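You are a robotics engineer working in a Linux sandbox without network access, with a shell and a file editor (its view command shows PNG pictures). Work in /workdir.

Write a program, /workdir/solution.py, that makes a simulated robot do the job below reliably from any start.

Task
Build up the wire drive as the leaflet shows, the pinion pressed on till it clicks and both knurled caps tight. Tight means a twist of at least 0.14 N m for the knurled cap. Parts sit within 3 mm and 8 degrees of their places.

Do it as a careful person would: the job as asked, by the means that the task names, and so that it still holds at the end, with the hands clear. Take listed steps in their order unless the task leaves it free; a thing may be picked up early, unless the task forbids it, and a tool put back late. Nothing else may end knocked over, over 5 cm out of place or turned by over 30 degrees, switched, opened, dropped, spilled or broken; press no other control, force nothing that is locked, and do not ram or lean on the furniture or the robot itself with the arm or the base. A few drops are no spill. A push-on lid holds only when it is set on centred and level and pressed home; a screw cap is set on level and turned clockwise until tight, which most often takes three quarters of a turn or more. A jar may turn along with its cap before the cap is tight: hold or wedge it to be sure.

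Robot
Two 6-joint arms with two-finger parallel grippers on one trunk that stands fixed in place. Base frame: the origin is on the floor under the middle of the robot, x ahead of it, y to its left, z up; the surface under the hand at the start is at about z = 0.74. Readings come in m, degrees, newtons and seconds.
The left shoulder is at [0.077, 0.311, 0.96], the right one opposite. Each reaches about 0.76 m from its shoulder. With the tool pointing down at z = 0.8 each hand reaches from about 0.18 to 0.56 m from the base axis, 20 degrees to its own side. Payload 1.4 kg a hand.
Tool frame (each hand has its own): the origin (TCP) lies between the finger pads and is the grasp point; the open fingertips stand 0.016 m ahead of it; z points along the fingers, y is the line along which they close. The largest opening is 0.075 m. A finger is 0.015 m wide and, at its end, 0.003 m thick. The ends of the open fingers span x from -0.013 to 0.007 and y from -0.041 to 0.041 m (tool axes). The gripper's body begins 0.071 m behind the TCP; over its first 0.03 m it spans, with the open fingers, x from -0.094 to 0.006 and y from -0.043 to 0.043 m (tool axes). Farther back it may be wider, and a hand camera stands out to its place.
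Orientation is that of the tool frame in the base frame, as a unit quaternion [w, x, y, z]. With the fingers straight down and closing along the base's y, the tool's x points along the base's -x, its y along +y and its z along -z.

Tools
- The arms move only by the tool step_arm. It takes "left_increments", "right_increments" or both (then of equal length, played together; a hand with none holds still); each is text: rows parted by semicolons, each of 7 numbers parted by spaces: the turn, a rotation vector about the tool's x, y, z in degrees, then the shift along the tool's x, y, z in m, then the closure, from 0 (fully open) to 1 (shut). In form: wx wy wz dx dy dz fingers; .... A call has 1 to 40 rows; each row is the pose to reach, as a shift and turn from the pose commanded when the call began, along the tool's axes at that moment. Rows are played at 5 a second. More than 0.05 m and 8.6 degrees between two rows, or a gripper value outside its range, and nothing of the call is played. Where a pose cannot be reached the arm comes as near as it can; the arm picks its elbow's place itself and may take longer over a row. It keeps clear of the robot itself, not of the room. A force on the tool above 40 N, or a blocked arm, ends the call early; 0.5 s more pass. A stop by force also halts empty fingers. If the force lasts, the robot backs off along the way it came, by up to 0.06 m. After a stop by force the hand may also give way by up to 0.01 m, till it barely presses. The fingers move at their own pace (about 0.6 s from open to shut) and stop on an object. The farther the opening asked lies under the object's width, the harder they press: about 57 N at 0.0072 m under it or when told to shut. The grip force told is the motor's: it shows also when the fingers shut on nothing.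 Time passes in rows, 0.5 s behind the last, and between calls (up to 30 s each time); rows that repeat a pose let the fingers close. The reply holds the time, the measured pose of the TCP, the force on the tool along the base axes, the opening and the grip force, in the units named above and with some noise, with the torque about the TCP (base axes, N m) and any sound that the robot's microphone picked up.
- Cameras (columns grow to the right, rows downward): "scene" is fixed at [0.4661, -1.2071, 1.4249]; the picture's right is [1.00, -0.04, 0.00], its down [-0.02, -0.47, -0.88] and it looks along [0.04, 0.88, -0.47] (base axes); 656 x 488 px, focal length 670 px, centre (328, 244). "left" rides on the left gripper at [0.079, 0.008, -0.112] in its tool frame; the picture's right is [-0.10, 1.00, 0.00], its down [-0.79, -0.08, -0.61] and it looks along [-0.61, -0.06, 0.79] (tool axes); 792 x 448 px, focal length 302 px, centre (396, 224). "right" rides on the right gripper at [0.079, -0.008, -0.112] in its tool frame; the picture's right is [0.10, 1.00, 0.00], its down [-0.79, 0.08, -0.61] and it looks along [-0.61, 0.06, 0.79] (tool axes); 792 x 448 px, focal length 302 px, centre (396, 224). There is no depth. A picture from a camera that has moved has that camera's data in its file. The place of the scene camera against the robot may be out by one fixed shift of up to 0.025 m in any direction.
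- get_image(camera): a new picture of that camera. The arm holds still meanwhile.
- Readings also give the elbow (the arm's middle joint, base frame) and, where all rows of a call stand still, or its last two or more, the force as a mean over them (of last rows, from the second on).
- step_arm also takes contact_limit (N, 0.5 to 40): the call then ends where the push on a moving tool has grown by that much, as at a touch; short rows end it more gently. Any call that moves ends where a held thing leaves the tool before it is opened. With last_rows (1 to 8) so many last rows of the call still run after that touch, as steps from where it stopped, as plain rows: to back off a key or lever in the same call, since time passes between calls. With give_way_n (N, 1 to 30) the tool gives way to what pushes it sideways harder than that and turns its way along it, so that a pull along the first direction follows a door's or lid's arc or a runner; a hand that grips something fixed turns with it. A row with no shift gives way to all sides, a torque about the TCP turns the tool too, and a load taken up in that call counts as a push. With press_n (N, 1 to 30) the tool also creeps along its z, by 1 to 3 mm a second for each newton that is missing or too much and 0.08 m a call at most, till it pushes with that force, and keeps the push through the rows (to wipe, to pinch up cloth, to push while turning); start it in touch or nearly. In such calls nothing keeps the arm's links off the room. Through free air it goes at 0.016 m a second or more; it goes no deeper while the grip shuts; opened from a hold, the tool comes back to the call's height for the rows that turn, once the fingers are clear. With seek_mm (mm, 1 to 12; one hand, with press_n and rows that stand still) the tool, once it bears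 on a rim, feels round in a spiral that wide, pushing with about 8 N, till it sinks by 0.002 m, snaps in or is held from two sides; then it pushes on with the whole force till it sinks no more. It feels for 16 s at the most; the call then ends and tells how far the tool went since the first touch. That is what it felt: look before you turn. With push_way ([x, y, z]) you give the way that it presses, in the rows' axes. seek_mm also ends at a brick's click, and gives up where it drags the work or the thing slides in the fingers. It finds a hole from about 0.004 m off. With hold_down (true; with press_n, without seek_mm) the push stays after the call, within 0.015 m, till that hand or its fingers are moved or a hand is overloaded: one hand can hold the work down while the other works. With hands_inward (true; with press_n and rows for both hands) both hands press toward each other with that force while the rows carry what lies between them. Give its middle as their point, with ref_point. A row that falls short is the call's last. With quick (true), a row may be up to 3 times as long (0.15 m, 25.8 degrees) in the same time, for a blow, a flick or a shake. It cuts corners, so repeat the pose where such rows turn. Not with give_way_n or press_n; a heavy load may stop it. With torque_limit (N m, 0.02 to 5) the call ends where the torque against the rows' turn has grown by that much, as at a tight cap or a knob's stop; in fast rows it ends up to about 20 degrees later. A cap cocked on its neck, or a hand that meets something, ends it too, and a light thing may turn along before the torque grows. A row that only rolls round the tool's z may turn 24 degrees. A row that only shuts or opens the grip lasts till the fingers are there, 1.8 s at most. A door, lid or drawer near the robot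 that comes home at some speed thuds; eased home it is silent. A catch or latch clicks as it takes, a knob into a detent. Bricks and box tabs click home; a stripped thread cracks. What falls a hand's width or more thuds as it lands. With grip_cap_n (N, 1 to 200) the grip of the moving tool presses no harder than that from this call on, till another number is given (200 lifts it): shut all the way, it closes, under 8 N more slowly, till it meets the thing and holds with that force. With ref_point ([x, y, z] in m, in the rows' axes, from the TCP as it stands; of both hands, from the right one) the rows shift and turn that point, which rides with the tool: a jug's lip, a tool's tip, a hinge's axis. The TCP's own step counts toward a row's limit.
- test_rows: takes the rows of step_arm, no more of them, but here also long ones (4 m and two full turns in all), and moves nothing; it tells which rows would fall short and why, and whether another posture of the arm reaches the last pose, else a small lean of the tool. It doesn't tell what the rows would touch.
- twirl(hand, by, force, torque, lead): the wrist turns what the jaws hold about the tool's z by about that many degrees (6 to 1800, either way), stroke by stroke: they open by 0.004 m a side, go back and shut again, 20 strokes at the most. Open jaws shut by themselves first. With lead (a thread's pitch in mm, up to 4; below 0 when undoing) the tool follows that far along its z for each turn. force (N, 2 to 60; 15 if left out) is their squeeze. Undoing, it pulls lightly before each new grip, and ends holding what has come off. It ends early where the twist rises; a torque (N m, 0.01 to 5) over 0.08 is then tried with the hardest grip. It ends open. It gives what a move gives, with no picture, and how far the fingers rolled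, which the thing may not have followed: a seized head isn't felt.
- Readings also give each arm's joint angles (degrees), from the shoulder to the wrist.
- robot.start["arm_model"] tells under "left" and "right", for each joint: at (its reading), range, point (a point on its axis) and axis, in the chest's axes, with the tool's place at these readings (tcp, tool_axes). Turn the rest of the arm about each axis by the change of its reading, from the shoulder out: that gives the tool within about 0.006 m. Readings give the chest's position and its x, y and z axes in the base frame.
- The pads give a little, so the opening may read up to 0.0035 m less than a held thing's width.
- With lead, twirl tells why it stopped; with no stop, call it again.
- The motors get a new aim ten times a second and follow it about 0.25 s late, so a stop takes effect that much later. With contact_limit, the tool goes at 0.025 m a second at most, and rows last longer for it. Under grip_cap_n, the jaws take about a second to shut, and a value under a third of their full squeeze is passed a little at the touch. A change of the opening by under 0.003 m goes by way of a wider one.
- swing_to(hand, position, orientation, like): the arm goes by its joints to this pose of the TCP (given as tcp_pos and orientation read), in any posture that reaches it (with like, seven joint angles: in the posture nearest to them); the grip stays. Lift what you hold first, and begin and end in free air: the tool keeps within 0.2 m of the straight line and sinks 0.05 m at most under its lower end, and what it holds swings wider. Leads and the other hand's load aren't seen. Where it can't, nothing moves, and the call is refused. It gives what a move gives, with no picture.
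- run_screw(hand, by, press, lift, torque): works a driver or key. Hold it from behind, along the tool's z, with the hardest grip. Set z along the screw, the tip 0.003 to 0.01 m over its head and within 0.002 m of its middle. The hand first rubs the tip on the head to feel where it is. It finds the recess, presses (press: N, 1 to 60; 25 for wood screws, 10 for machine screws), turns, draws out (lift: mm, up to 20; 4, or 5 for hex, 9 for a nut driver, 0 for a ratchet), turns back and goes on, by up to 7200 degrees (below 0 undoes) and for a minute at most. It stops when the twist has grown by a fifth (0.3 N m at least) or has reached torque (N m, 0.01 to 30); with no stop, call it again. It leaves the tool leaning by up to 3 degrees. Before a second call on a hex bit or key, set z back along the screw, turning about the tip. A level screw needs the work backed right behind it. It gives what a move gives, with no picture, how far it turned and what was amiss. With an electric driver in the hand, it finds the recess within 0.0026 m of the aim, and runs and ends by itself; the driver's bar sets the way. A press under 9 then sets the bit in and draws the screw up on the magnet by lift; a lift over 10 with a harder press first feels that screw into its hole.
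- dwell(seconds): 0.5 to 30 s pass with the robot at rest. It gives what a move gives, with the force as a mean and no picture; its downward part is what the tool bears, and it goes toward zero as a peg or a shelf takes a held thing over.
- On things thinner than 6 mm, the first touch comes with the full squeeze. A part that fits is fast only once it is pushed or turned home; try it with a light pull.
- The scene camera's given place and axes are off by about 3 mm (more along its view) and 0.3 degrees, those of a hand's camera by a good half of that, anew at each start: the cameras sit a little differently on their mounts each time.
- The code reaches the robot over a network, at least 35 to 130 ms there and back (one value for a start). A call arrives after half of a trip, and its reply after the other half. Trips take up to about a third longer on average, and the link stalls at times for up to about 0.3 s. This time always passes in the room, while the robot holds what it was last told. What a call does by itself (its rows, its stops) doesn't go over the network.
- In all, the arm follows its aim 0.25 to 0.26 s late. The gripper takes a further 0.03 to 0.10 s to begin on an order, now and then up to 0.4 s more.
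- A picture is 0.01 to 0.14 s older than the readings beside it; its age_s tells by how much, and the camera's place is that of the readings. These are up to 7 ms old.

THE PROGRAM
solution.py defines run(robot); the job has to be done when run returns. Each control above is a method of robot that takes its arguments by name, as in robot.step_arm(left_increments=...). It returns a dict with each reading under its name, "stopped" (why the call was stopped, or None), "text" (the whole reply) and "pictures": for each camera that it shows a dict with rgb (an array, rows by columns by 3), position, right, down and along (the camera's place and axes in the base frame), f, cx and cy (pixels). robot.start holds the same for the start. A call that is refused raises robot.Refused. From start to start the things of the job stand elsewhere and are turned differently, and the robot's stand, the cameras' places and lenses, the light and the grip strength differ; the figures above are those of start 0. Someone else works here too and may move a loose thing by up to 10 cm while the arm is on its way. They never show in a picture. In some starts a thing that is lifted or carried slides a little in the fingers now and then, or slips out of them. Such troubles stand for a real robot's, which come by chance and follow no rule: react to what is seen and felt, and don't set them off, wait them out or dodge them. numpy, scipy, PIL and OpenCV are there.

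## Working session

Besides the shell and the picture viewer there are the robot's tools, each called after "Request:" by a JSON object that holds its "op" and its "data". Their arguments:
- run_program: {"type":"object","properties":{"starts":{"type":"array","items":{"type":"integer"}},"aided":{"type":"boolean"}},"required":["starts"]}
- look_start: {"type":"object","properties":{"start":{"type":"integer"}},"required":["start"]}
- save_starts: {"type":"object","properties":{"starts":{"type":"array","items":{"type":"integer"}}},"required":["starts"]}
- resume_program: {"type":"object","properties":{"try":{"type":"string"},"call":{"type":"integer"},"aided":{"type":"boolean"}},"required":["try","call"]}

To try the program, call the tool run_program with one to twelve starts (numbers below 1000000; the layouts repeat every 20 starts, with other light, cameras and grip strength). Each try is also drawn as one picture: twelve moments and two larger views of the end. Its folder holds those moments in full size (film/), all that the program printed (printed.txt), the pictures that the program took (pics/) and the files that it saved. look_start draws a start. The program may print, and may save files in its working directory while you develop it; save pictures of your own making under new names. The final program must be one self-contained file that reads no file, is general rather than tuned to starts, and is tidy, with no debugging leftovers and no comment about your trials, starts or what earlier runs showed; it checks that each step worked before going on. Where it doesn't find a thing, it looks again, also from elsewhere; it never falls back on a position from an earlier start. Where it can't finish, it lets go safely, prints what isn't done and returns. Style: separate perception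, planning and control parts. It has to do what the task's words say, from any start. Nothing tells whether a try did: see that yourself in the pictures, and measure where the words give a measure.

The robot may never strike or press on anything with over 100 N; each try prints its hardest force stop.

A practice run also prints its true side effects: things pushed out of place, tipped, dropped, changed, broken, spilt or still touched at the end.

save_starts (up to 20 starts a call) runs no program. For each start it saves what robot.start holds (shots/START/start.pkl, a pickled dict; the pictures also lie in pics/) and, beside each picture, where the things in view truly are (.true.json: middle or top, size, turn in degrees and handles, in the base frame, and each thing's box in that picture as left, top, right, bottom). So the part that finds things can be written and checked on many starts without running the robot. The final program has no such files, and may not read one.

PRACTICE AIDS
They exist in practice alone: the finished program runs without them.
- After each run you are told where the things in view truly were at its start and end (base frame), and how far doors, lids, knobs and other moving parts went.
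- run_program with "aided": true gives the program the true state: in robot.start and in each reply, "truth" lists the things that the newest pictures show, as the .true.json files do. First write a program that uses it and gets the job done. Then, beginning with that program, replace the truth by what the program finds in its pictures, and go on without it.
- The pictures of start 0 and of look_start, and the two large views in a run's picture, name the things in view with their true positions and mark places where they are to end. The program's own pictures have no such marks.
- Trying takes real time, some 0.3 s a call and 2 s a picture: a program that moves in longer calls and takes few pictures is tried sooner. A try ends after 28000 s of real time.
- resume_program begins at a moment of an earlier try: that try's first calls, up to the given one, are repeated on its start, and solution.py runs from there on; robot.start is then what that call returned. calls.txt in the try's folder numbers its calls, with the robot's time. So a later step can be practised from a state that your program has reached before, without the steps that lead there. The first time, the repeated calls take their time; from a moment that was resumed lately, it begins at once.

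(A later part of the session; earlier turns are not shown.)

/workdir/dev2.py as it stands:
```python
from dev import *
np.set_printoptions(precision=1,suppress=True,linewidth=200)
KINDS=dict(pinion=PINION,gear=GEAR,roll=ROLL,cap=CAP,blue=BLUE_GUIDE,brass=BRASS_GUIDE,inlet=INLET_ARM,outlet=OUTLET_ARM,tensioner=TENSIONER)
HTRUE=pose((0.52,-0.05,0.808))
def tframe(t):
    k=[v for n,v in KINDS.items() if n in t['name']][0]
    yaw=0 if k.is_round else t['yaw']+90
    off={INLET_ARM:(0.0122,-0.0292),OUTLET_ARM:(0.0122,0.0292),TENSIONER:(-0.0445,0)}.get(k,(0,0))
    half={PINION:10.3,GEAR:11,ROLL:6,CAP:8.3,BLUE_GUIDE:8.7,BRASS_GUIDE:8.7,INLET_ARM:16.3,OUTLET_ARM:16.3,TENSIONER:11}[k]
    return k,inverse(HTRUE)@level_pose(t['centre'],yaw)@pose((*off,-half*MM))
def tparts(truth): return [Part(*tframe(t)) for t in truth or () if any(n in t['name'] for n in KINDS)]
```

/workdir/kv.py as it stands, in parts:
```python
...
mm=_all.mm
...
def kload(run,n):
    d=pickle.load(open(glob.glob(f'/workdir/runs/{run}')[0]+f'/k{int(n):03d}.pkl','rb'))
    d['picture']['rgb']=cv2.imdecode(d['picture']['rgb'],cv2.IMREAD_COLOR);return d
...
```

```bash
cd /workdir && sed -n '/^STEP/,/^EXAMINE/p' runs/043_start140/log.txt | awk '1;/^EXAMINE/{exit}' | grep -v housing | cut -c1-170; export OMP_NUM_THREADS=1 OPENBLAS_NUM_THREADS=1; python kv.py 043_start140 18 19 20 23 -f
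```

```text
STEP pinion right hold 0 0 20 leans 0 0 yaws 50 30 from [-82.7 148.7 -68. ] to [-14.   0.   0.] cost 4 call 31 t=61 cpu=20
    l rows 20  miss [ 1.4 -0.6 -0.1] F [-0.1  0.1 -1.1] T [ 0. -1. -2.] gap 74.8 
    r rows 27  miss [ 0.6 -0.8  1.6] F [-1.9 -0.6 -0.1] T [1. 1. 2.] gap 33.5 
  pic 15 call 34 t=79 cpu=21
  locate 0.59 87 [0.2 0.3 0.2|0.0 0.1 -0.1] 
    r rows 3  miss [-1.1 -1.9  1.7] F [-2.3 -2.9  0. ] T [-1.  1. -1.] gap 33.5 
  pic 16 call 36 t=82 cpu=22
  locate 0.61 92 [-0.8 0.4 0.0|0.0 0.1 0.0] 
    r rows 7 {'contact_limit': 15} miss [ 0.  -1.   2.5] F [-1.8 -2.8  0.4] T [ 2.  1. -1.] gap 33.5 
  at grip [0.4 1.0 1.4|-0.3 -0.0 0.1]
    r rows 1 {'grip_cap_n': 200} miss [ 0.2 -0.6  1.2] F [-1.3 -2.2  0.6] T [ 3.  0. -1.] gap 16.8 
  pic 17 call 39 t=85 cpu=22
  held 63 0.62 [0.1 0.3 0.7|0.1 0.1 -0.0] 0.63  
    r rows 3 {'contact_limit': 25} miss [-0.9 -1.4 -3.9] F [-0.4 -0.3 -1.4] T [-2. -6.  0.] gap 16.8 
    r rows 13  miss [-4.3 11.7 18.2] F [-3.2 -2.2 -1.2] T [-1. -3.  0.] gap 0.0 heard: thud ## stopped in row 12 (right hand): the held thing left the tool; the commanded
TROUBLE the part slipped out of the fingers call 41 t=89 cpu=22
    r rows 1  miss [-1.5 -0.4 -2.1] F [-2.1 -1.  -0.7] T [ 5.  0. -4.] gap 8.0 
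    r rows 6  miss [ 0.1  0.4 -3.1] F [0.9 1.4 0.8] T [ 4. -8. -2.] gap 8.0 
    r swing 1  miss [ 0.4  0.6 -1.1] F [-0.3 -0.8 -0.7] T [ 1. -4. -2.] gap 8.0 
    r rows 7  miss [-0.3  0.5 -1.4] F [2.  1.  0.5] T [ 1.  0. -1.] gap 75.1 
  pic 18 call 46 t=95 cpu=23
    r rows 9  miss [ 0.6 -0.8  0.7] F [-2.7 -1.9 -1.1] T [-3. -2.  4.] gap 75.1 
  pic 19 call 48 t=101 cpu=25
    r rows 24  miss [ 1.6 -0.2 -0.8] F [ 1.2  0.2 -0.6] T [-1. -2. -2.] gap 75.1 
    l rows 22  miss [-1.1 -2.5  3.6] F [-2.6  2.3 -0.6] T [ 2.  0. -5.] gap 74.8 
    l swing 1  miss [-0.8  0.2  0.9] F [-1.5  0.4  0.4] T [ 0.  2. -2.] gap 74.8 
  pic 20 call 52 t=113 cpu=26
    l rows 10  miss [-0.3  0.4 -0.2] F [-3.5  1.   0.1] T [-4.  0.  3.] gap 74.8 
  pic 21 call 54 t=116 cpu=26
EXAMINE pinion [82.3 82.8 15.5] 3 [-4, -25] [75.8 82.9 18.4] lean 143.4  call 54 t=116 cpu=28
```

View /workdir/v/a.png

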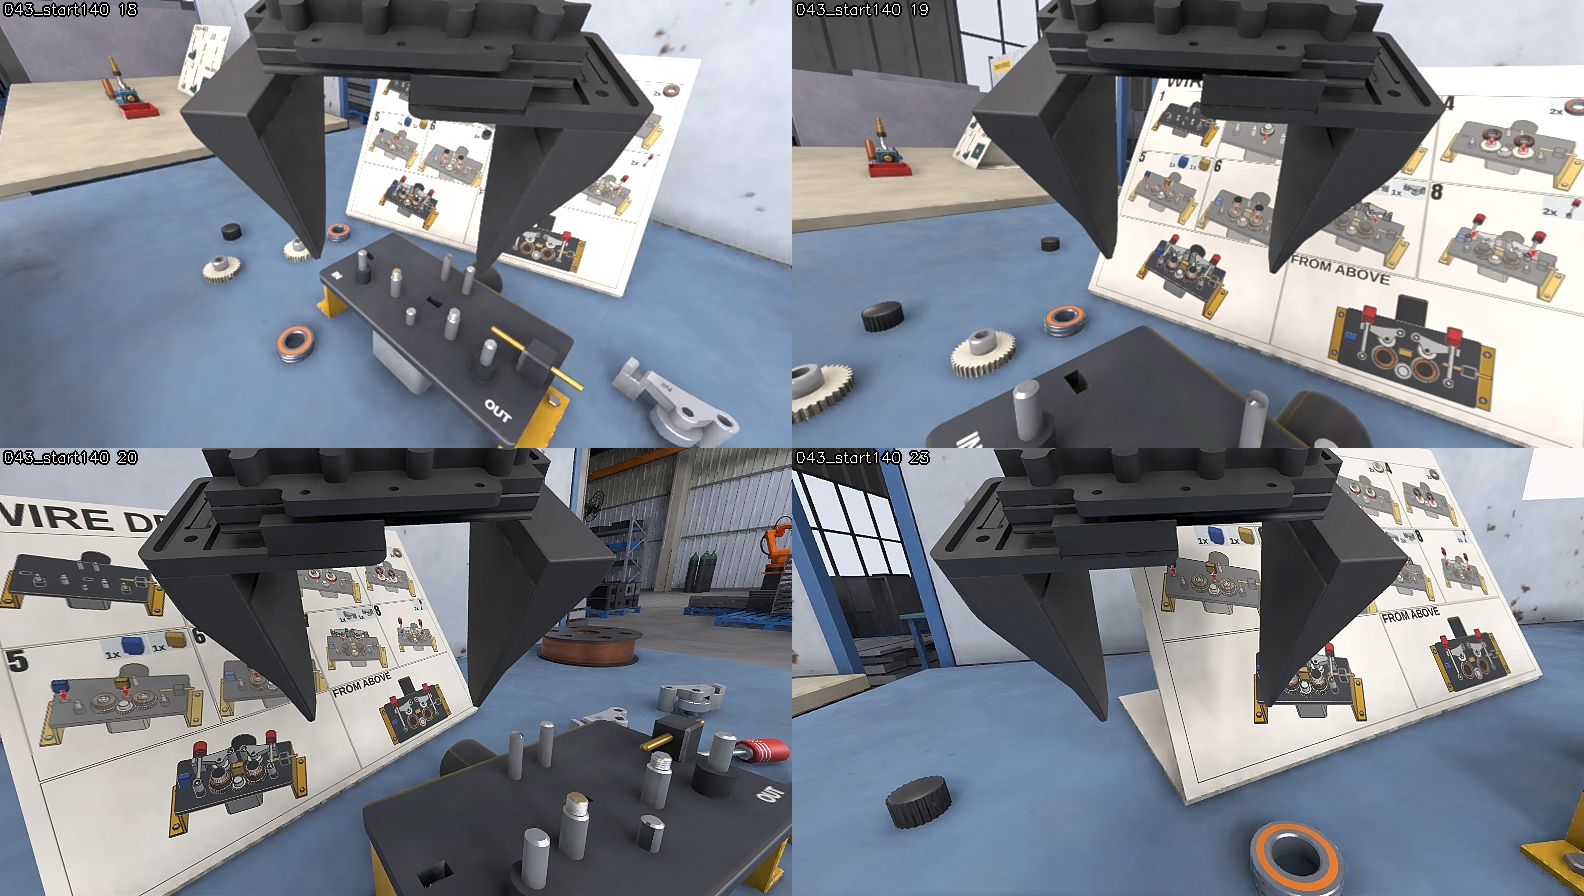

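```bash
cd /workdir && export OMP_NUM_THREADS=1 OPENBLAS_NUM_THREADS=1; ls runs/043_start140/film | head -20; python - <<'E'
from kv import *
seen=[]
for n in range(18,70):
    d=kload('043_start140',n);c=(d['tool']@d['mount'])[:3,3]
    if c[0]<-0.17: print(n,d['side'][0],mm(c).astype(int),end='; ')
E
```

```text
00_0s.png
01_36s.png
02_79s.png
03_101s.png
04_136s.png
05_178s.png
06_248s.png
07_315s.png
08_402s.png
09_508s.png
10_669s.png
11_799s.png
22 r [-192   62  213]; 28 r [-233 -126  284]; 32 r [-187  -84  136]; 39 r [-228 -297  280]; 46 l [-236  180  284]; 47 l [-188  138  134]; 55 l [-174   33  145]; 56 l [-226  348  280]; 
```

View /workdir/runs/043_start140/film.png

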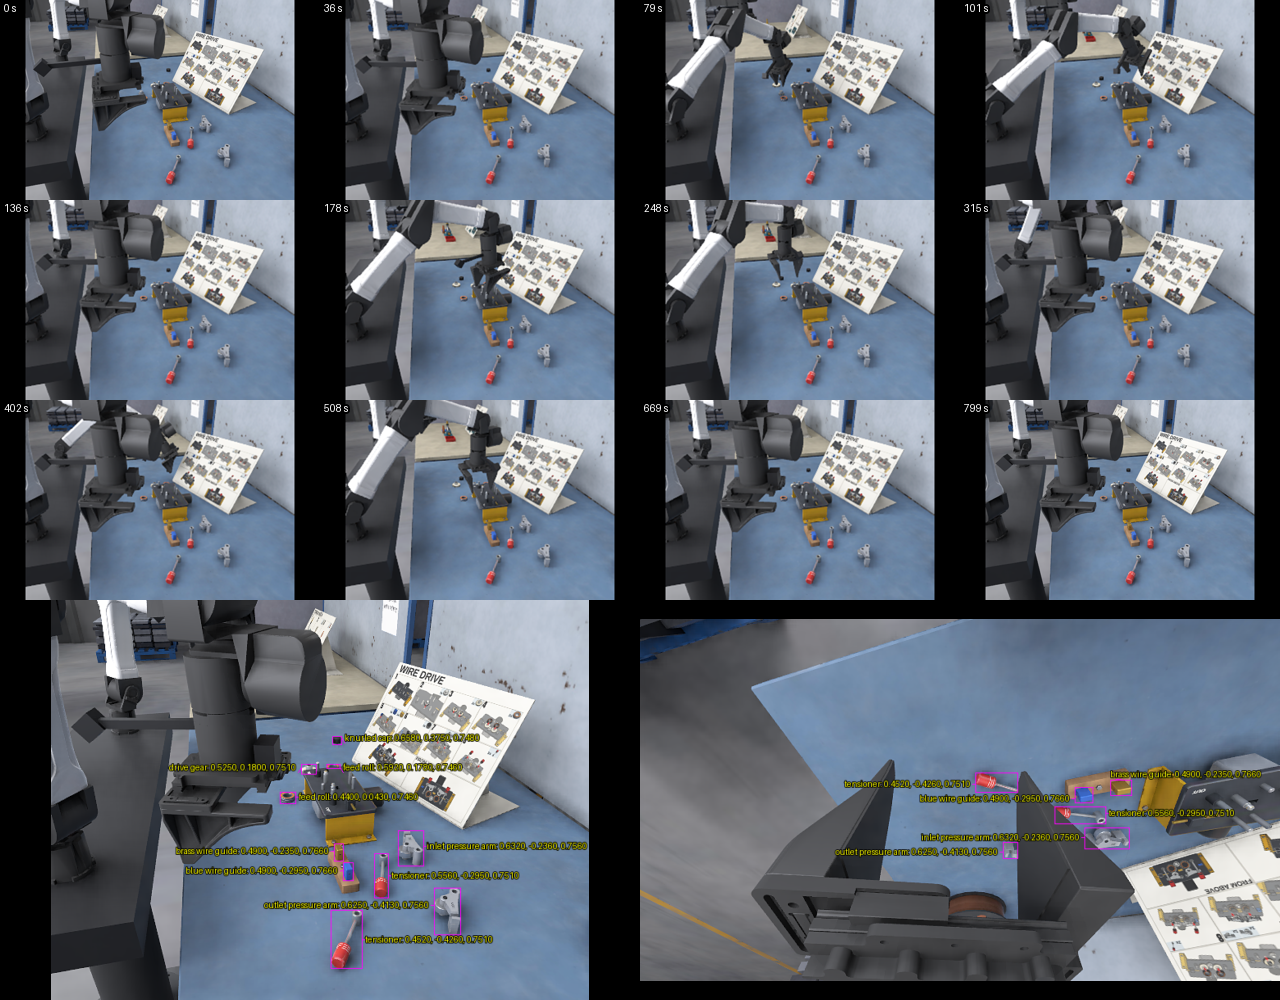

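```bash
cd /workdir; ls; wc -l src/*; ls runs | tail -5; cat build.py
```

```text
__pycache__
_all.py
_res.py
arm_fit.py
ba0.py
base.py
build.py
crop.py
dev.py
dev2.py
devlog.py
drops.pkl
drops.py
dv.py
e1.py
e2.py
ed.py
exp_cap.py
exp_cap2.py
exp_drag.py
exp_drag2.py
exp_drop.py
exp_drops.py
exp_fric.py
exp_seek.py
exp_survey.py
exp_swing.py
find_test.out
find_test.py
fing_fit.py
fr.py
hdata.pkl
hdata.py
intr.py
kd.pkl
kin.py
kinfit.py
kinfit2.py
kv.py
lay.py
layouts.pkl
lg.sh
miss.py
mont.py
ortho.py
part_fit.py
parts_view.py
pfit.py
pics
plans_new.txt
plans_old.txt
plate.pkl
plate2.pkl
plate2.py
plate_fit.py
res.py
runs
sdata.py
shots
show.py
sk.py
solution.py
src
src_v1
src_v2
src_v3
src_v4
src_v5
src_v6
src_v7
st0.pkl
st0a.pkl
st1.pkl
st1a.pkl
start0
sv.py
t1.py
t10.py
t11.py
t12.py
t13.py
t14.py
t15.py
t16.py
t17.py
t18.py
t19.py
t2.py
t20.py
t21.py
t22.py
t23.py
t24.py
t25.py
t26.py
t27.py
t28.py
t29.py
t3.py
t30.py
t31.py
t32.py
t33.py
t34.py
t35.py
t36.py
t37.py
t38.py
t39.py
t3a.out
t3b.out
t4.py
t40.py
t41.py
t42.py
t5.py
t6.py
t7.py
t8.py
t9.py
tq.py
ts.py
v
   142 src/a_geometry.py
   182 src/b_shape.py
   249 src/c_models.py
   216 src/d_fit.py
   131 src/e_find.py
   165 src/e_stray.py
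   156 src/f_chain.py
   393 src/g_plan.py
   257 src/h_hand.py
   174 src/i_look.py
   228 src/j_work.py
   123 src/k_job.py
  2416 total
043_start144
043_start145
043_start146
043_start148
043_start154
import glob,sys
src=''.join(open(f).read() for f in sorted(glob.glob('/workdir/src/*.py')))
if 'final' in sys.argv: src=''.join(l for l in src.splitlines(True) if not l.rstrip().endswith('#D'))
else:
    src+='\n'+open('/workdir/devlog.py').read()
    for a in sys.argv[1:]: src+='\n'+open(a).read()
compile(src,'s','exec');open('/workdir/solution.py','w').write(src)
```

```bash
cd /workdir; cat src/i_look.py
```

```text
# ----------------------------------------------------------------------------
# Perception: looking with the hands' cameras, and keeping the scene up to date
# ----------------------------------------------------------------------------

class Surveyor:
    # Poses of the left hand in the base frame: position, yaw and tilt.
    LOOKOUTS = [((0.36, 0.10, 0.99), -15, 5), ((0.42, 0.01, 0.89), -35, 30), ((0.53, 0.13, 0.93), -70, 18),
                ((0.50, 0.24, 0.96), 0, 22), ((0.36, 0.29, 0.98), 0, 0), ((0.52, 0.33, 0.87), -25, 35),
                ((0.575, 0.14, 0.85), -80, 40)]
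    MIDLINE = -0.05
    # A direction in the camera's axes that leads well past the fingers.
    SIGHT_LINE = unit((0, -0.3, 1))

    def __init__(self, rig):
        self.rig, self.scene, self.calibration = rig, rig.scene, rig.calibration

    def observe(self, hand):
        """Takes a picture, and refines the calibration and the hand's pose by the housing in it."""
        picture, hand.correction = hand.photograph(), np.eye(4)
        landmark, others = self.scene.landmark()
        view = hand.view_of(picture, others + hand.burden())
        if self.calibration.sightings:
            fit = search_shape(view, landmark, [np.eye(4)], 4 * self.calibration.doubt(hand.side, hand.angles), 4)
        else:
            fit = find_housing(view)
        log('  housing %.2f %d' % (fit.score, fit.count), mmd(np.eye(4), fit.frame)) #D
        if fit.score > 0.55 and fit.count > 60:
            seen = inverse(hand.tool) @ fit.frame
            self.calibration.add(hand.side, hand.angles, seen, fit.covariance)
            hand.correction = inverse(hand.tool @ seen)
        keep(hand, picture, self.scene) #D
        return picture

    def look_round(self, hand):
        """Yields a picture from each lookout that the hand can get to."""
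        hand.opening = FULL_OPENING
        for lookout in self.LOOKOUTS:
            with contextlib.suppress(NoPath):
                self.rig.travel(hand, self.rig.station(hand, *lookout, self.MIDLINE))
                yield self.observe(hand)

    def survey(self):
        """Lets each hand look over its half of the bench."""
        for hand in self.rig.hands.values():
            pictures = [(picture, hand.angles) for picture in self.look_round(hand)]
            for picture, angles in pictures if self.calibration.sightings else ():
                self.take_stock(hand, picture, self.calibration.tools(hand.side, angles))
        if not self.calibration.sightings:
            raise Trouble("the housing was not found")
        for part in self.scene.loose: log('have', part.kind.name, '%.2f' % part.score, mm(part.frame[:3, 3]), round(yaw_of(part.frame)), truly(part.kind, part.frame)) #D

    def close_ups(self, place, distance, without=None):
        """Yields up to three views of a place from different sides, from so far away or else from farther."""
        terrain, around, options = self.rig.terrain(), place + Shape.spokes(UP, 8) * 15 * MM, []
        rotations = [tool_rotation(yaw, tilt) for yaw in range(-120, 121, 20) for tilt in (-25, -10, 5, 20, 35)]
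        for hand, extra in itertools.product(self.rig.hands.values(), (0.0, 0.04, 0.09)):
            sighted = apply(hand.mount, (distance + extra) * self.SIGHT_LINE)
            tools = np.array([pose(place - r @ sighted, r) for r in rotations])
            costs = self.rig.planner.strain(hand.side, tools, 0.0) + 12 * (hand is not self.rig.active) + 300 * extra
            free = np.isfinite(costs) & (terrain.clearance(tools, hand_cloud(FULL_OPENING)) > 12 * MM)
            for tool, cost in zip(tools[free], costs[free]):
                eye = (tool @ hand.mount)[:3, 3]
                hidden = [shape.hides(apply(inverse(frame), eye), apply(inverse(frame), around))
                          for shape, frame in self.scene.things(without)]
                options.append((cost + 50 * np.any(hidden, axis=0).mean(), hand, tool, unit(eye - place)))
        sides = []
        for _, hand, tool, side in sorted(options, key=lambda option: option[0]):
            if len(sides) < 3 and all(side @ other < np.cos(np.radians(30)) for other in sides):
                hand.opening = FULL_OPENING
                with contextlib.suppress(NoPath):
                    self.rig.travel(hand, tool)
                    sides.append(side)
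                    yield hand.view_of(self.observe(hand), self.scene.things(without))

    def sweep(self):
        """Yields views of the place under the working hand, and then of the whole bench."""
        tip = apply(self.rig.active.tool, FINGERTIP)
        yield from self.close_ups(np.r_[tip[:2], ground_at(tip) + 10 * MM], 0.27)
        for hand in sorted(self.rig.hands.values(), key=lambda hand: hand is not self.rig.active):
            for picture in self.look_round(hand):
                yield hand.view_of(picture, self.scene.things())

    def search(self, kind):
        """Looks for a missing part, however it may lie, and enters it in the scene."""
        misleading = []

        def suspect(points):
            return np.all(np.linalg.norm(points[:, None] - np.reshape(misleading, (-1, 3)), axis=2) > 25 * MM, axis=1)

        for view in self.sweep():
            for part in StrayFinder(view, kind).find(suspect)[:1]:
                if self.examine(part):
                    return
                misleading.append(part.middle)

    def examine(self, part):
        """Looks closely at what may be a missing part. If it is, enters it in the scene and says so."""
        self.scene.loose.append(part)
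        try:
            finders = [StrayFinder(view, part.kind) for view in self.close_ups(part.middle, 0.19, part)]
        finally:
            self.scene.loose.remove(part)

        def near(points):
            return np.linalg.norm(points - part.middle, axis=1) < 25 * MM + part.kind.shape.size

        fits = [joint_fit(finders, guess.frame) for finder in finders for guess in finder.find(near)[:2]]
        frame, merit = max(fits, key=lambda fit: fit[1], default=(None, 0))
        log('EXAMINE', part.kind.name, mm(part.middle), len(finders), [round(m) for _, m in fits], *([mm(apply(frame, part.kind.shape.middle)), 'lean %.1f' % lean_of(frame), truly_any(part.kind, frame)] if fits else []), clock()) #D
        is_there = merit > 12 * max(len(finders), 2)
        if is_there:
            self.scene.add(Part(part.kind, part.kind.settled(part.kind.right_way_up(frame))))
        return is_there

    def take_stock(self, hand, picture, tool=None, area=WORK_AREA):
        """Enters the loose parts that a picture shows in the scene, and strikes out those that are gone."""
        palette = Palette(hand.view_of(picture, self.scene.fixtures(), tool))
        sightings = []
        for part in list(self.scene.loose):
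            if hand.view_of(picture, self.scene.things(part), tool).shows_well(part.kind.shape, part.frame):
                sightings.append(sight_part(palette, part.kind, [part.frame]))
                if sightings[-1].score < 0.07:
                    log('  gone', part.kind.name, mm(part.frame[:3, 3]), '%.2f' % sightings[-1].score) #D
                    self.scene.loose.remove(part)
        for kind in filter(self.scene.unfitted, dict(STEPS)):
            for guesses in palette.guesses(kind, area, 4):
                if not any(sure.score > 0.55 and sure.meets(Part(kind, guesses[0])) for sure in sightings):
                    sightings.append(sight_part(palette, kind, guesses))
        for sighting in sorted(sightings, key=lambda sighting: -sighting.score):
            self.scene.admit(sighting)

    def locate(self, hand, part, reach, look_around=False):
        """Measures a loose part's pose from close by; it is within `reach` mm and degrees of where it was."""
        picture = self.observe(hand)
        hand.correction = np.eye(4)
        if look_around:
            self.take_stock(hand, picture, area=part.middle[:2] + np.array([[-0.16], [0.16]]))
            if part not in self.scene.loose:
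                raise Trouble("the part is no longer where it was")
        view = hand.view_of(picture, self.scene.things(part))
        prior = part.frame
        fit = search_shape(view, part.kind.shape, [prior], resting_doubt(prior, reach))
        log('  locate %.2f %d' % (fit.score, fit.count), mmd(prior, fit.frame), truly(part.kind, fit.frame)) #D
        if fit.score < 0.4:
            self.scene.loose.remove(part)
            raise Trouble("the part is no longer where it was")
        part.frame = slid_to(prior, fit.frame)
        hand.correction = part.frame @ inverse(fit.frame)

    def measure_load(self, hand, lifted=True):
        """Finds how the load sits in the fingers. Their closing may have pushed it; once lifted,
        it may have slid, or even turned."""
        view = hand.view_of(self.observe(hand), self.scene.things())
        shape, prior = hand.load.kind.shape, hand.load_frame
        pinch = inverse(pose(PAD)) @ hand.held
        fit = fit_shape([view], shape, prior, carried(spread(0.6, (0.5, 0.7, 0.7)), pinch), blurs=(2, 1.2, 0.8))
        slips = [carried(spread((3, 0.7, 3), turns), pinch) for turns in (1, (1, 8, 3))]
        line = '  held %d %.2f %s' % (fit.count, fit.score, mmd(prior, fit.frame)) #D
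        for doubt in slips if lifted else [resting_doubt(prior, 3)]:
            other = search_shape(view, shape, [prior], doubt)
            line += ' %.2f %s' % (other.score, mmd(prior, other.frame) + ' SLID' if other.beats(fit, 0.05) else '') #D
            fit = other if other.beats(fit, 0.05) else fit
        log(line, truly(hand.load.kind, fit.frame)) #D
        hand.held = inverse(hand.tool) @ fit.frame

    def inspect(self, hand, part, frame):
        """The fit of a part that should sit at this pose."""
        view, shape = hand.view_of(self.observe(hand), self.scene.things(part)), part.kind.shape
        near = fit_shape([view], shape, frame, spread(1, (0.7, 0.7, 3)))
        far = search_shape(view, shape, [frame], spread(4, 6))
        log('  inspect %.2f %.2f %d' % (near.score, far.score, near.count), mmd(frame, near.frame), mmd(frame, far.frame), truly(part.kind, frame)) #D
        return far if far.beats(near, 0.15) else near
```

```bash
cd /workdir; cat src/e_stray.py src/k_job.py
```

```text
# ----------------------------------------------------------------------------
# Perception: finding a stray part, which may lie anywhere and in any pose
# ----------------------------------------------------------------------------

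PLATE_AREA = np.array([(-0.045, -0.115), (0.08, 0.115)])


def axes_along(way):
    """A rotation whose z axis points this way."""
    first = Shape.spokes(way, 1)[0]
    return np.transpose([first, np.cross(way, first), way])


def fill(canvas, pixels, value=1.0):
    cv2.fillConvexPoly(canvas, cv2.convexHull(np.int32(np.clip(pixels, -4000, 4000) * 16)), value, shift=4)


class Templates:
    """A kind's silhouette and edges as seen from all round, as spectra to correlate with a picture.
    An edge is a complex number with twice its angle."""

    SIDE, RADIUS = 96, 21

    def __init__(self, kind):
        self.shape, self.cell = kind.shape, kind.shape.size / self.RADIUS
        if kind.is_round:
            polar, azimuth = np.linspace(0, np.pi, 17), 0.0
        else:
            polar, azimuth = np.arccos(np.linspace(-1, 1, 260)), np.arange(260) * np.pi * (3 - np.sqrt(5))
        ways = np.c_[np.sin(polar) * np.cos(azimuth), np.sin(polar) * np.sin(azimuth), np.cos(polar)]
        self.axes = np.array([axes_along(way) for way in ways])
        self.spectra = fft.rfft2(fft.ifftshift(np.float32([self.drawn(axes) for axes in self.axes]), (2, 3))).conj()

    def drawn(self, axes):
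        def flat(points):
            return (points - self.shape.middle) @ axes[:, :2] / self.cell + self.SIDE / 2

        body, edges = np.zeros((self.SIDE, self.SIDE)), np.zeros((self.SIDE, self.SIDE), complex)
        for *_, corners in self.shape.solids:
            fill(body, flat(corners))
        rim = cv2.dilate(body, np.ones((7, 7))) - body
        points, tangents, _ = self.shape.edges(self.shape.middle - 0.3 * axes[:, 2])
        along = tangents @ axes[:, :2] @ (1, 1j)
        for share in np.linspace(-0.4, 0.4, 5):
            columns, rows = np.round(flat(points + share * Shape.SPACING * MM * tangents)).astype(int).T
            np.add.at(edges, (rows, columns), 0.3 * along * np.exp(1j * np.angle(along)) / np.abs(along).sum())
        layers = body / body.sum() - rim / rim.sum(), edges.real, edges.imag
        return [cv2.GaussianBlur(layer, (0, 0), 0.7) for layer in layers]

    def matches(self, view, evidence, anchor):
        """Yields the poses around a point that suit the picture best, each after its score; no long thing
        on end. The picture is redrawn as if the level of that point were seen from afar."""
        ray = unit(anchor - view.camera[:3, 3])
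        cells = np.moveaxis(np.mgrid[:2 * self.SIDE, :2 * self.SIDE][::-1], 0, -1) / 2 - 0.25 - self.SIDE / 2
        inner = slice(self.RADIUS + 3, self.SIDE - self.RADIUS - 2)
        for spin in range(0, 360, 10):
            axes = axes_along(ray) @ turn_z(spin)
            steps = self.cell * (axes[:, :2].T - np.outer(axes[2, :2], ray) / ray[2])
            pixels = np.float32(view.project(anchor + cells @ steps))
            colours = view.colours(pixels)
            likeness, novelty = cv2.split(cv2.remap(evidence, pixels, None, cv2.INTER_LINEAR))
            right, down = (cv2.Sobel(colours, cv2.CV_32F, *order, scale=0.125) for order in ((1, 0), (0, 1)))
            edges = -np.einsum("yxc,yxc->yx", *[right + 1j * down] * 2)
            edges /= np.abs(edges) + (2 * FAINT_EDGE) ** 2
            layers = [cv2.resize(layer * novelty, None, fx=0.5, fy=0.5, interpolation=cv2.INTER_AREA)
                      for layer in (likeness, edges.real, edges.imag)]
            low = np.flatnonzero(np.max(self.axes @ axes[2] @ (self.shape.middle - self.shape.corners).T, 1) < 41 * MM)
            scores = fft.irfft2(np.einsum("tlyx,lyx->tyx", self.spectra[low], fft.rfft2(layers)))[:, inner, inner]
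            for best in np.argsort(-scores.max((1, 2)))[:5]:
                row, column = np.unravel_index(scores[best].argmax(), scores[best].shape)
                middle = anchor + (np.array([column, row]) + inner.start - self.SIDE / 2) @ steps
                yield scores[best].max(), pose(middle, axes @ self.axes[low[best]].T) @ pose(-self.shape.middle)


class StrayFinder:
    """Looks for a part of one kind in a view whose screens are all known things. Its evidence tells
    for each pixel how well the colour suits the part, and how likely something unknown shows there.
    A true part has `ground` around it, unlike one drawn on the leaflet."""

    def __init__(self, view, kind):
        self.view, self.kind, self.shape = view, kind, kind.shape
        shares, slab = Palette(view).shares, HOUSING.solids[0]
        novelty, plate = np.ones(view.rgb.shape[:2], np.float32), np.zeros(view.rgb.shape[:2], np.float32)
        solids = [(apply(frame, solid[3]), solid is slab) for shape, frame, _ in view.screens for solid in shape.solids]
        for corners, is_slab in sorted(solids, key=lambda solid: solid[0][:, 2].max()):
            fill(novelty, view.project(corners), 1.0 if is_slab else 0.25)
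        fill(plate, view.project(slab[3]))
        self.stuff = shares[next(iter(kind.spots))]
        likeness = np.maximum(self.stuff, 0.55 * (1 - shares["bench"] - shares["black"] * plate))
        self.evidence, self.ground = np.dstack([likeness, novelty]), np.maximum(shares["bench"], plate)

    def anchors(self, suspect):
        """Suspect points over the bench and the plate where the kind's colour shows, the clearest first."""
        points = np.vstack([grid(WORK_AREA, 3 * MM, BENCH + 11 * MM), grid(PLATE_AREA, 3 * MM, 11 * MM)])
        points = points[suspect(points) & (np.linalg.norm(points - self.view.camera[:3, 3], axis=1) < 0.45)]
        novel = np.float32(self.stuff * (self.evidence[..., 1] > 0.5))
        strength = self.view.sample(cv2.GaussianBlur(novel, (0, 0), 3) - 0.7 * cv2.blur(novel, (91, 91)), points)
        strength *= self.view.sample(cv2.blur(self.ground, (91, 91)), points) > 0.15
        points = points[np.argsort(-strength)[:np.sum(strength > 0.2)]]
        points = points[self.view.shows(points)]
        while len(points):
            yield points[0]
            points = points[np.linalg.norm(points - points[0], axis=1) > self.shape.size]

    def grounded(self, frame, ground):
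        """The pose slid along the line of sight till the part rests at this height."""
        ray = apply(frame, self.shape.middle) - self.view.camera[:3, 3]
        return shifted(frame, ray * (ground - apply(frame, self.shape.corners)[:, 2].min()) / ray[2])

    def merit(self, fit):
        """How much of the picture a fit explains, by its edges and its colours; below 0 if it is poor."""
        body = np.zeros(self.stuff.shape, np.float32)
        for *_, corners in self.shape.solids:
            fill(body, self.view.project(apply(fit.frame, corners)))
        rim = cv2.dilate(body, np.ones((25, 25))) - body
        likeness, setting = (np.average(layer, weights=area * self.evidence[..., 1] + 1e-6)
                             for layer, area in ((self.evidence[..., 0], body), (self.ground, rim)))
        return fit.count * (fit.score * min(1.0, likeness / 0.4, setting / 0.25) - 0.45)

    def refined(self, frame, shift=4, angle=8):
        return search_shape(self.view, self.shape, [frame], carried(spread(shift, angle), pose(-self.shape.middle)), 2)

    def distinct(self, frames, count):
        parts = []
        for frame in frames:
            part = Part(self.kind, self.kind.right_way_up(frame))
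            if len(parts) < count and not any(part.is_like(other) for other in parts):
                parts.append(part)
        return parts

    def find(self, suspect):
        """The few likeliest parts near suspect points, the best first."""
        templates, trials = templates_of(self.kind), []
        for anchor in itertools.islice(self.anchors(suspect), 16 if self.kind.is_round else 5):
            trials += [(score, self.grounded(frame, BENCH if anchor[2] < 0 else 0.0))
                       for score, frame in templates.matches(self.view, self.evidence, anchor)]
        trials.sort(key=lambda trial: -trial[0])
        fits = [self.refined(part.frame) for part in self.distinct([frame for _, frame in trials], 20)]
        if fits and self.kind is TENSIONER:
            best = max(fits, key=self.merit).frame
            fits += [self.refined(self.kind.rolled(best, angle), 2, 4) for angle in range(12, 180, 12)]
        merits = [self.merit(fit) for fit in fits]
        return self.distinct([fits[i].frame for i in np.argsort(merits)[::-1] if merits[i] > 8], 3)


templates_of = functools.lru_cache(None)(Templates)


def joint_fit(finders, frame):
    """The pose near this one that several views agree on, and its merit. One view tells distance poorly."""
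    middle = finders[0].shape.middle
    for doubt in ((4, 8), (1.5, 3)):
        fits = [finder.refined(frame, *doubt) for finder in finders]
        merits = [finder.merit(fit) for finder, fit in zip(finders, fits)]
        information, pull = np.linalg.inv(spread(20, 20)), np.zeros(6)
        for finder, fit, merit in zip(finders, fits, merits):
            ray = np.r_[middle - apply(inverse(fit.frame), finder.view.camera[:3, 3]), 0, 0, 0]
            noise = carried(spread(0.7, 1.5), pose(-middle)) + 0.001 * np.outer(ray, ray)
            weight = np.linalg.inv(fit.covariance + noise)
            information += (merit > 0) * weight
            pull += (merit > 0) * weight @ step_between(frame, fit.frame)
        frame = nudged(frame, np.linalg.solve(information, pull))
    return frame, sum(merits)


# ----------------------------------------------------------------------------
# The job: survey the bench, then fetch and fit each part in the leaflet's order
# ----------------------------------------------------------------------------

class Job:
    MOST_ATTEMPTS, MOST_MOVES = 10, 5
    RELAY_COST = 15

    def __init__(self, robot):
        self.rig = Rig(robot)
        self.scene, self.planner = self.rig.scene, self.rig.planner
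        self.surveyor = Surveyor(self.rig)
        self.fitter = Fitter(self.rig, self.surveyor)

    def plan(self, kind, seat):
        """A part, and the cheapest move that brings it to the seat or else to a handier place, if any does.
        A stray part goes first."""
        parts = [part for part in self.scene.loose_of(kind) if part.is_stray] or self.scene.loose_of(kind)
        plans = [(np.inf, max(parts, key=lambda part: part.score), None)]
        for part in parts:
            terrain = self.rig.terrain(part)
            takings = self.planner.ends(kind, part.frame, part.rise, terrain, usual_grips(kind))
            settings = self.planner.settings(kind, seat, terrain)
            move = self.planner.direct(takings, settings) if lean_of(part.frame) < 30 else None
            if move:
                plans.append((move.cost, part, move))
            if not move or (move.cost > 2 * self.RELAY_COST and not kind.rest):
                if part.is_stray:
                    takings = self.planner.ends(kind, part.frame, part.rise, terrain, all_grips(kind))
                move = self.planner.relay(kind, takings, settings, terrain)
                if move:
                    plans.append((move.cost + self.RELAY_COST, part, move))
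        return min(plans, key=lambda plan: plan[0])[1:]

    def install(self, kind, seat):
        """Fetches a part and fits it, by way of places on the bench if need be."""
        for _ in range(self.MOST_MOVES):
            if len(self.scene.loose_of(kind)) < self.scene.unfitted(kind):
                self.surveyor.search(kind)
            if not self.scene.loose_of(kind):
                raise Hopeless("the part was not found")
            part, move = self.plan(kind, seat)
            if not move:
                self.fitter.draw_out(part)
                continue
            hand = self.rig.hands[move.side]
            log('STEP', kind.name, move.side, 'hold', (kind.holds + kind.spare_holds).index(move.grip.hold), move.grip.yaw, move.grip.tilt, 'leans', round(lean_of(move.source)), round(lean_of(move.target)), 'yaws', round(yaw_of(move.source)), round(yaw_of(move.target)), 'from', mm(move.source[:3, 3]), 'to', mm(move.target[:3, 3]), 'cost', round(move.cost), clock()) #D
            try:
                self.fitter.approach(part, move)
                self.fitter.pick(part, move)
                if np.allclose(move.target[:3, 3], seat[:3, 3]):
                    return self.fitter.fit(hand, move.target)
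                self.fitter.put_down(hand, move.target)
            except BadMove:
                self.planner.failures.append(move)
                raise
        raise Trouble("the part cannot be brought to its seat")

    def fitted_at(self, seat):
        return next((part for part in self.scene.fitted if distance_between(part.frame, seat)[0] < 7 * MM), None)

    def complete(self, kind, seat):
        """Does one step of the leaflet, or what is left of it."""
        if not self.fitted_at(seat):
            self.install(kind, seat)
        if kind is CAP:
            self.fitter.tighten(self.fitted_at(seat), seat)

    def free_hand(self):
        """After a trouble: puts back what the hand still holds, or lets go and draws back."""
        hand = self.rig.active
        if hand and hand.load:
            hand.rise(30 * MM, pace=5 * MM, contact_limit=25)
            self.fitter.put_down(hand, hand.load.frame)
        elif hand and not hand.opening:
            hand.set_opening(hand.gap + 8 * MM)
            self.fitter.withdraw(hand)

    def persist(self, action, *arguments):
        """Tries an action till it works; raises the last trouble if it never does."""
        attempts = 0
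        while True:
            try:
                self.free_hand()
                return action(*arguments)
            except Trouble as trouble:
                log('TROUBLE', trouble, clock()) #D
                attempts += trouble.weight
                if attempts >= self.MOST_ATTEMPTS:
                    raise

    def clear_hands(self):
        """Parks the hands. A load that cannot be put back is lowered onto whatever lies under it."""
        with contextlib.suppress(Trouble):
            return self.persist(self.rig.park)
        hand = self.rig.active
        if hand.load:
            with contextlib.suppress(BadMove):
                hand.carry(hand.load.kind.resting_on(hand.load_frame, BENCH), pace=3 * MM, contact_limit=12)
            self.fitter.release(hand)
        self.persist(self.rig.park)

    def work(self):
        """Does the job, and returns a line on each thing that is not done."""
        steps, undone = list(STEPS), []
        try:
            self.persist(self.surveyor.survey)
            while steps:
                kind, position = steps[0]
                self.persist(self.complete, kind, pose(np.array(position) * MM))
                steps.pop(0)
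        except Trouble as trouble:
            undone.append(f"to fit: {', '.join(kind.name for kind, _ in steps)} ({trouble})")
        try:
            self.clear_hands()
        except Trouble as trouble:
            undone.append(f"to clear the hands ({trouble})")
        return undone


def run(robot):
    for line in Job(robot).work():
        print("Not done:", line)
```

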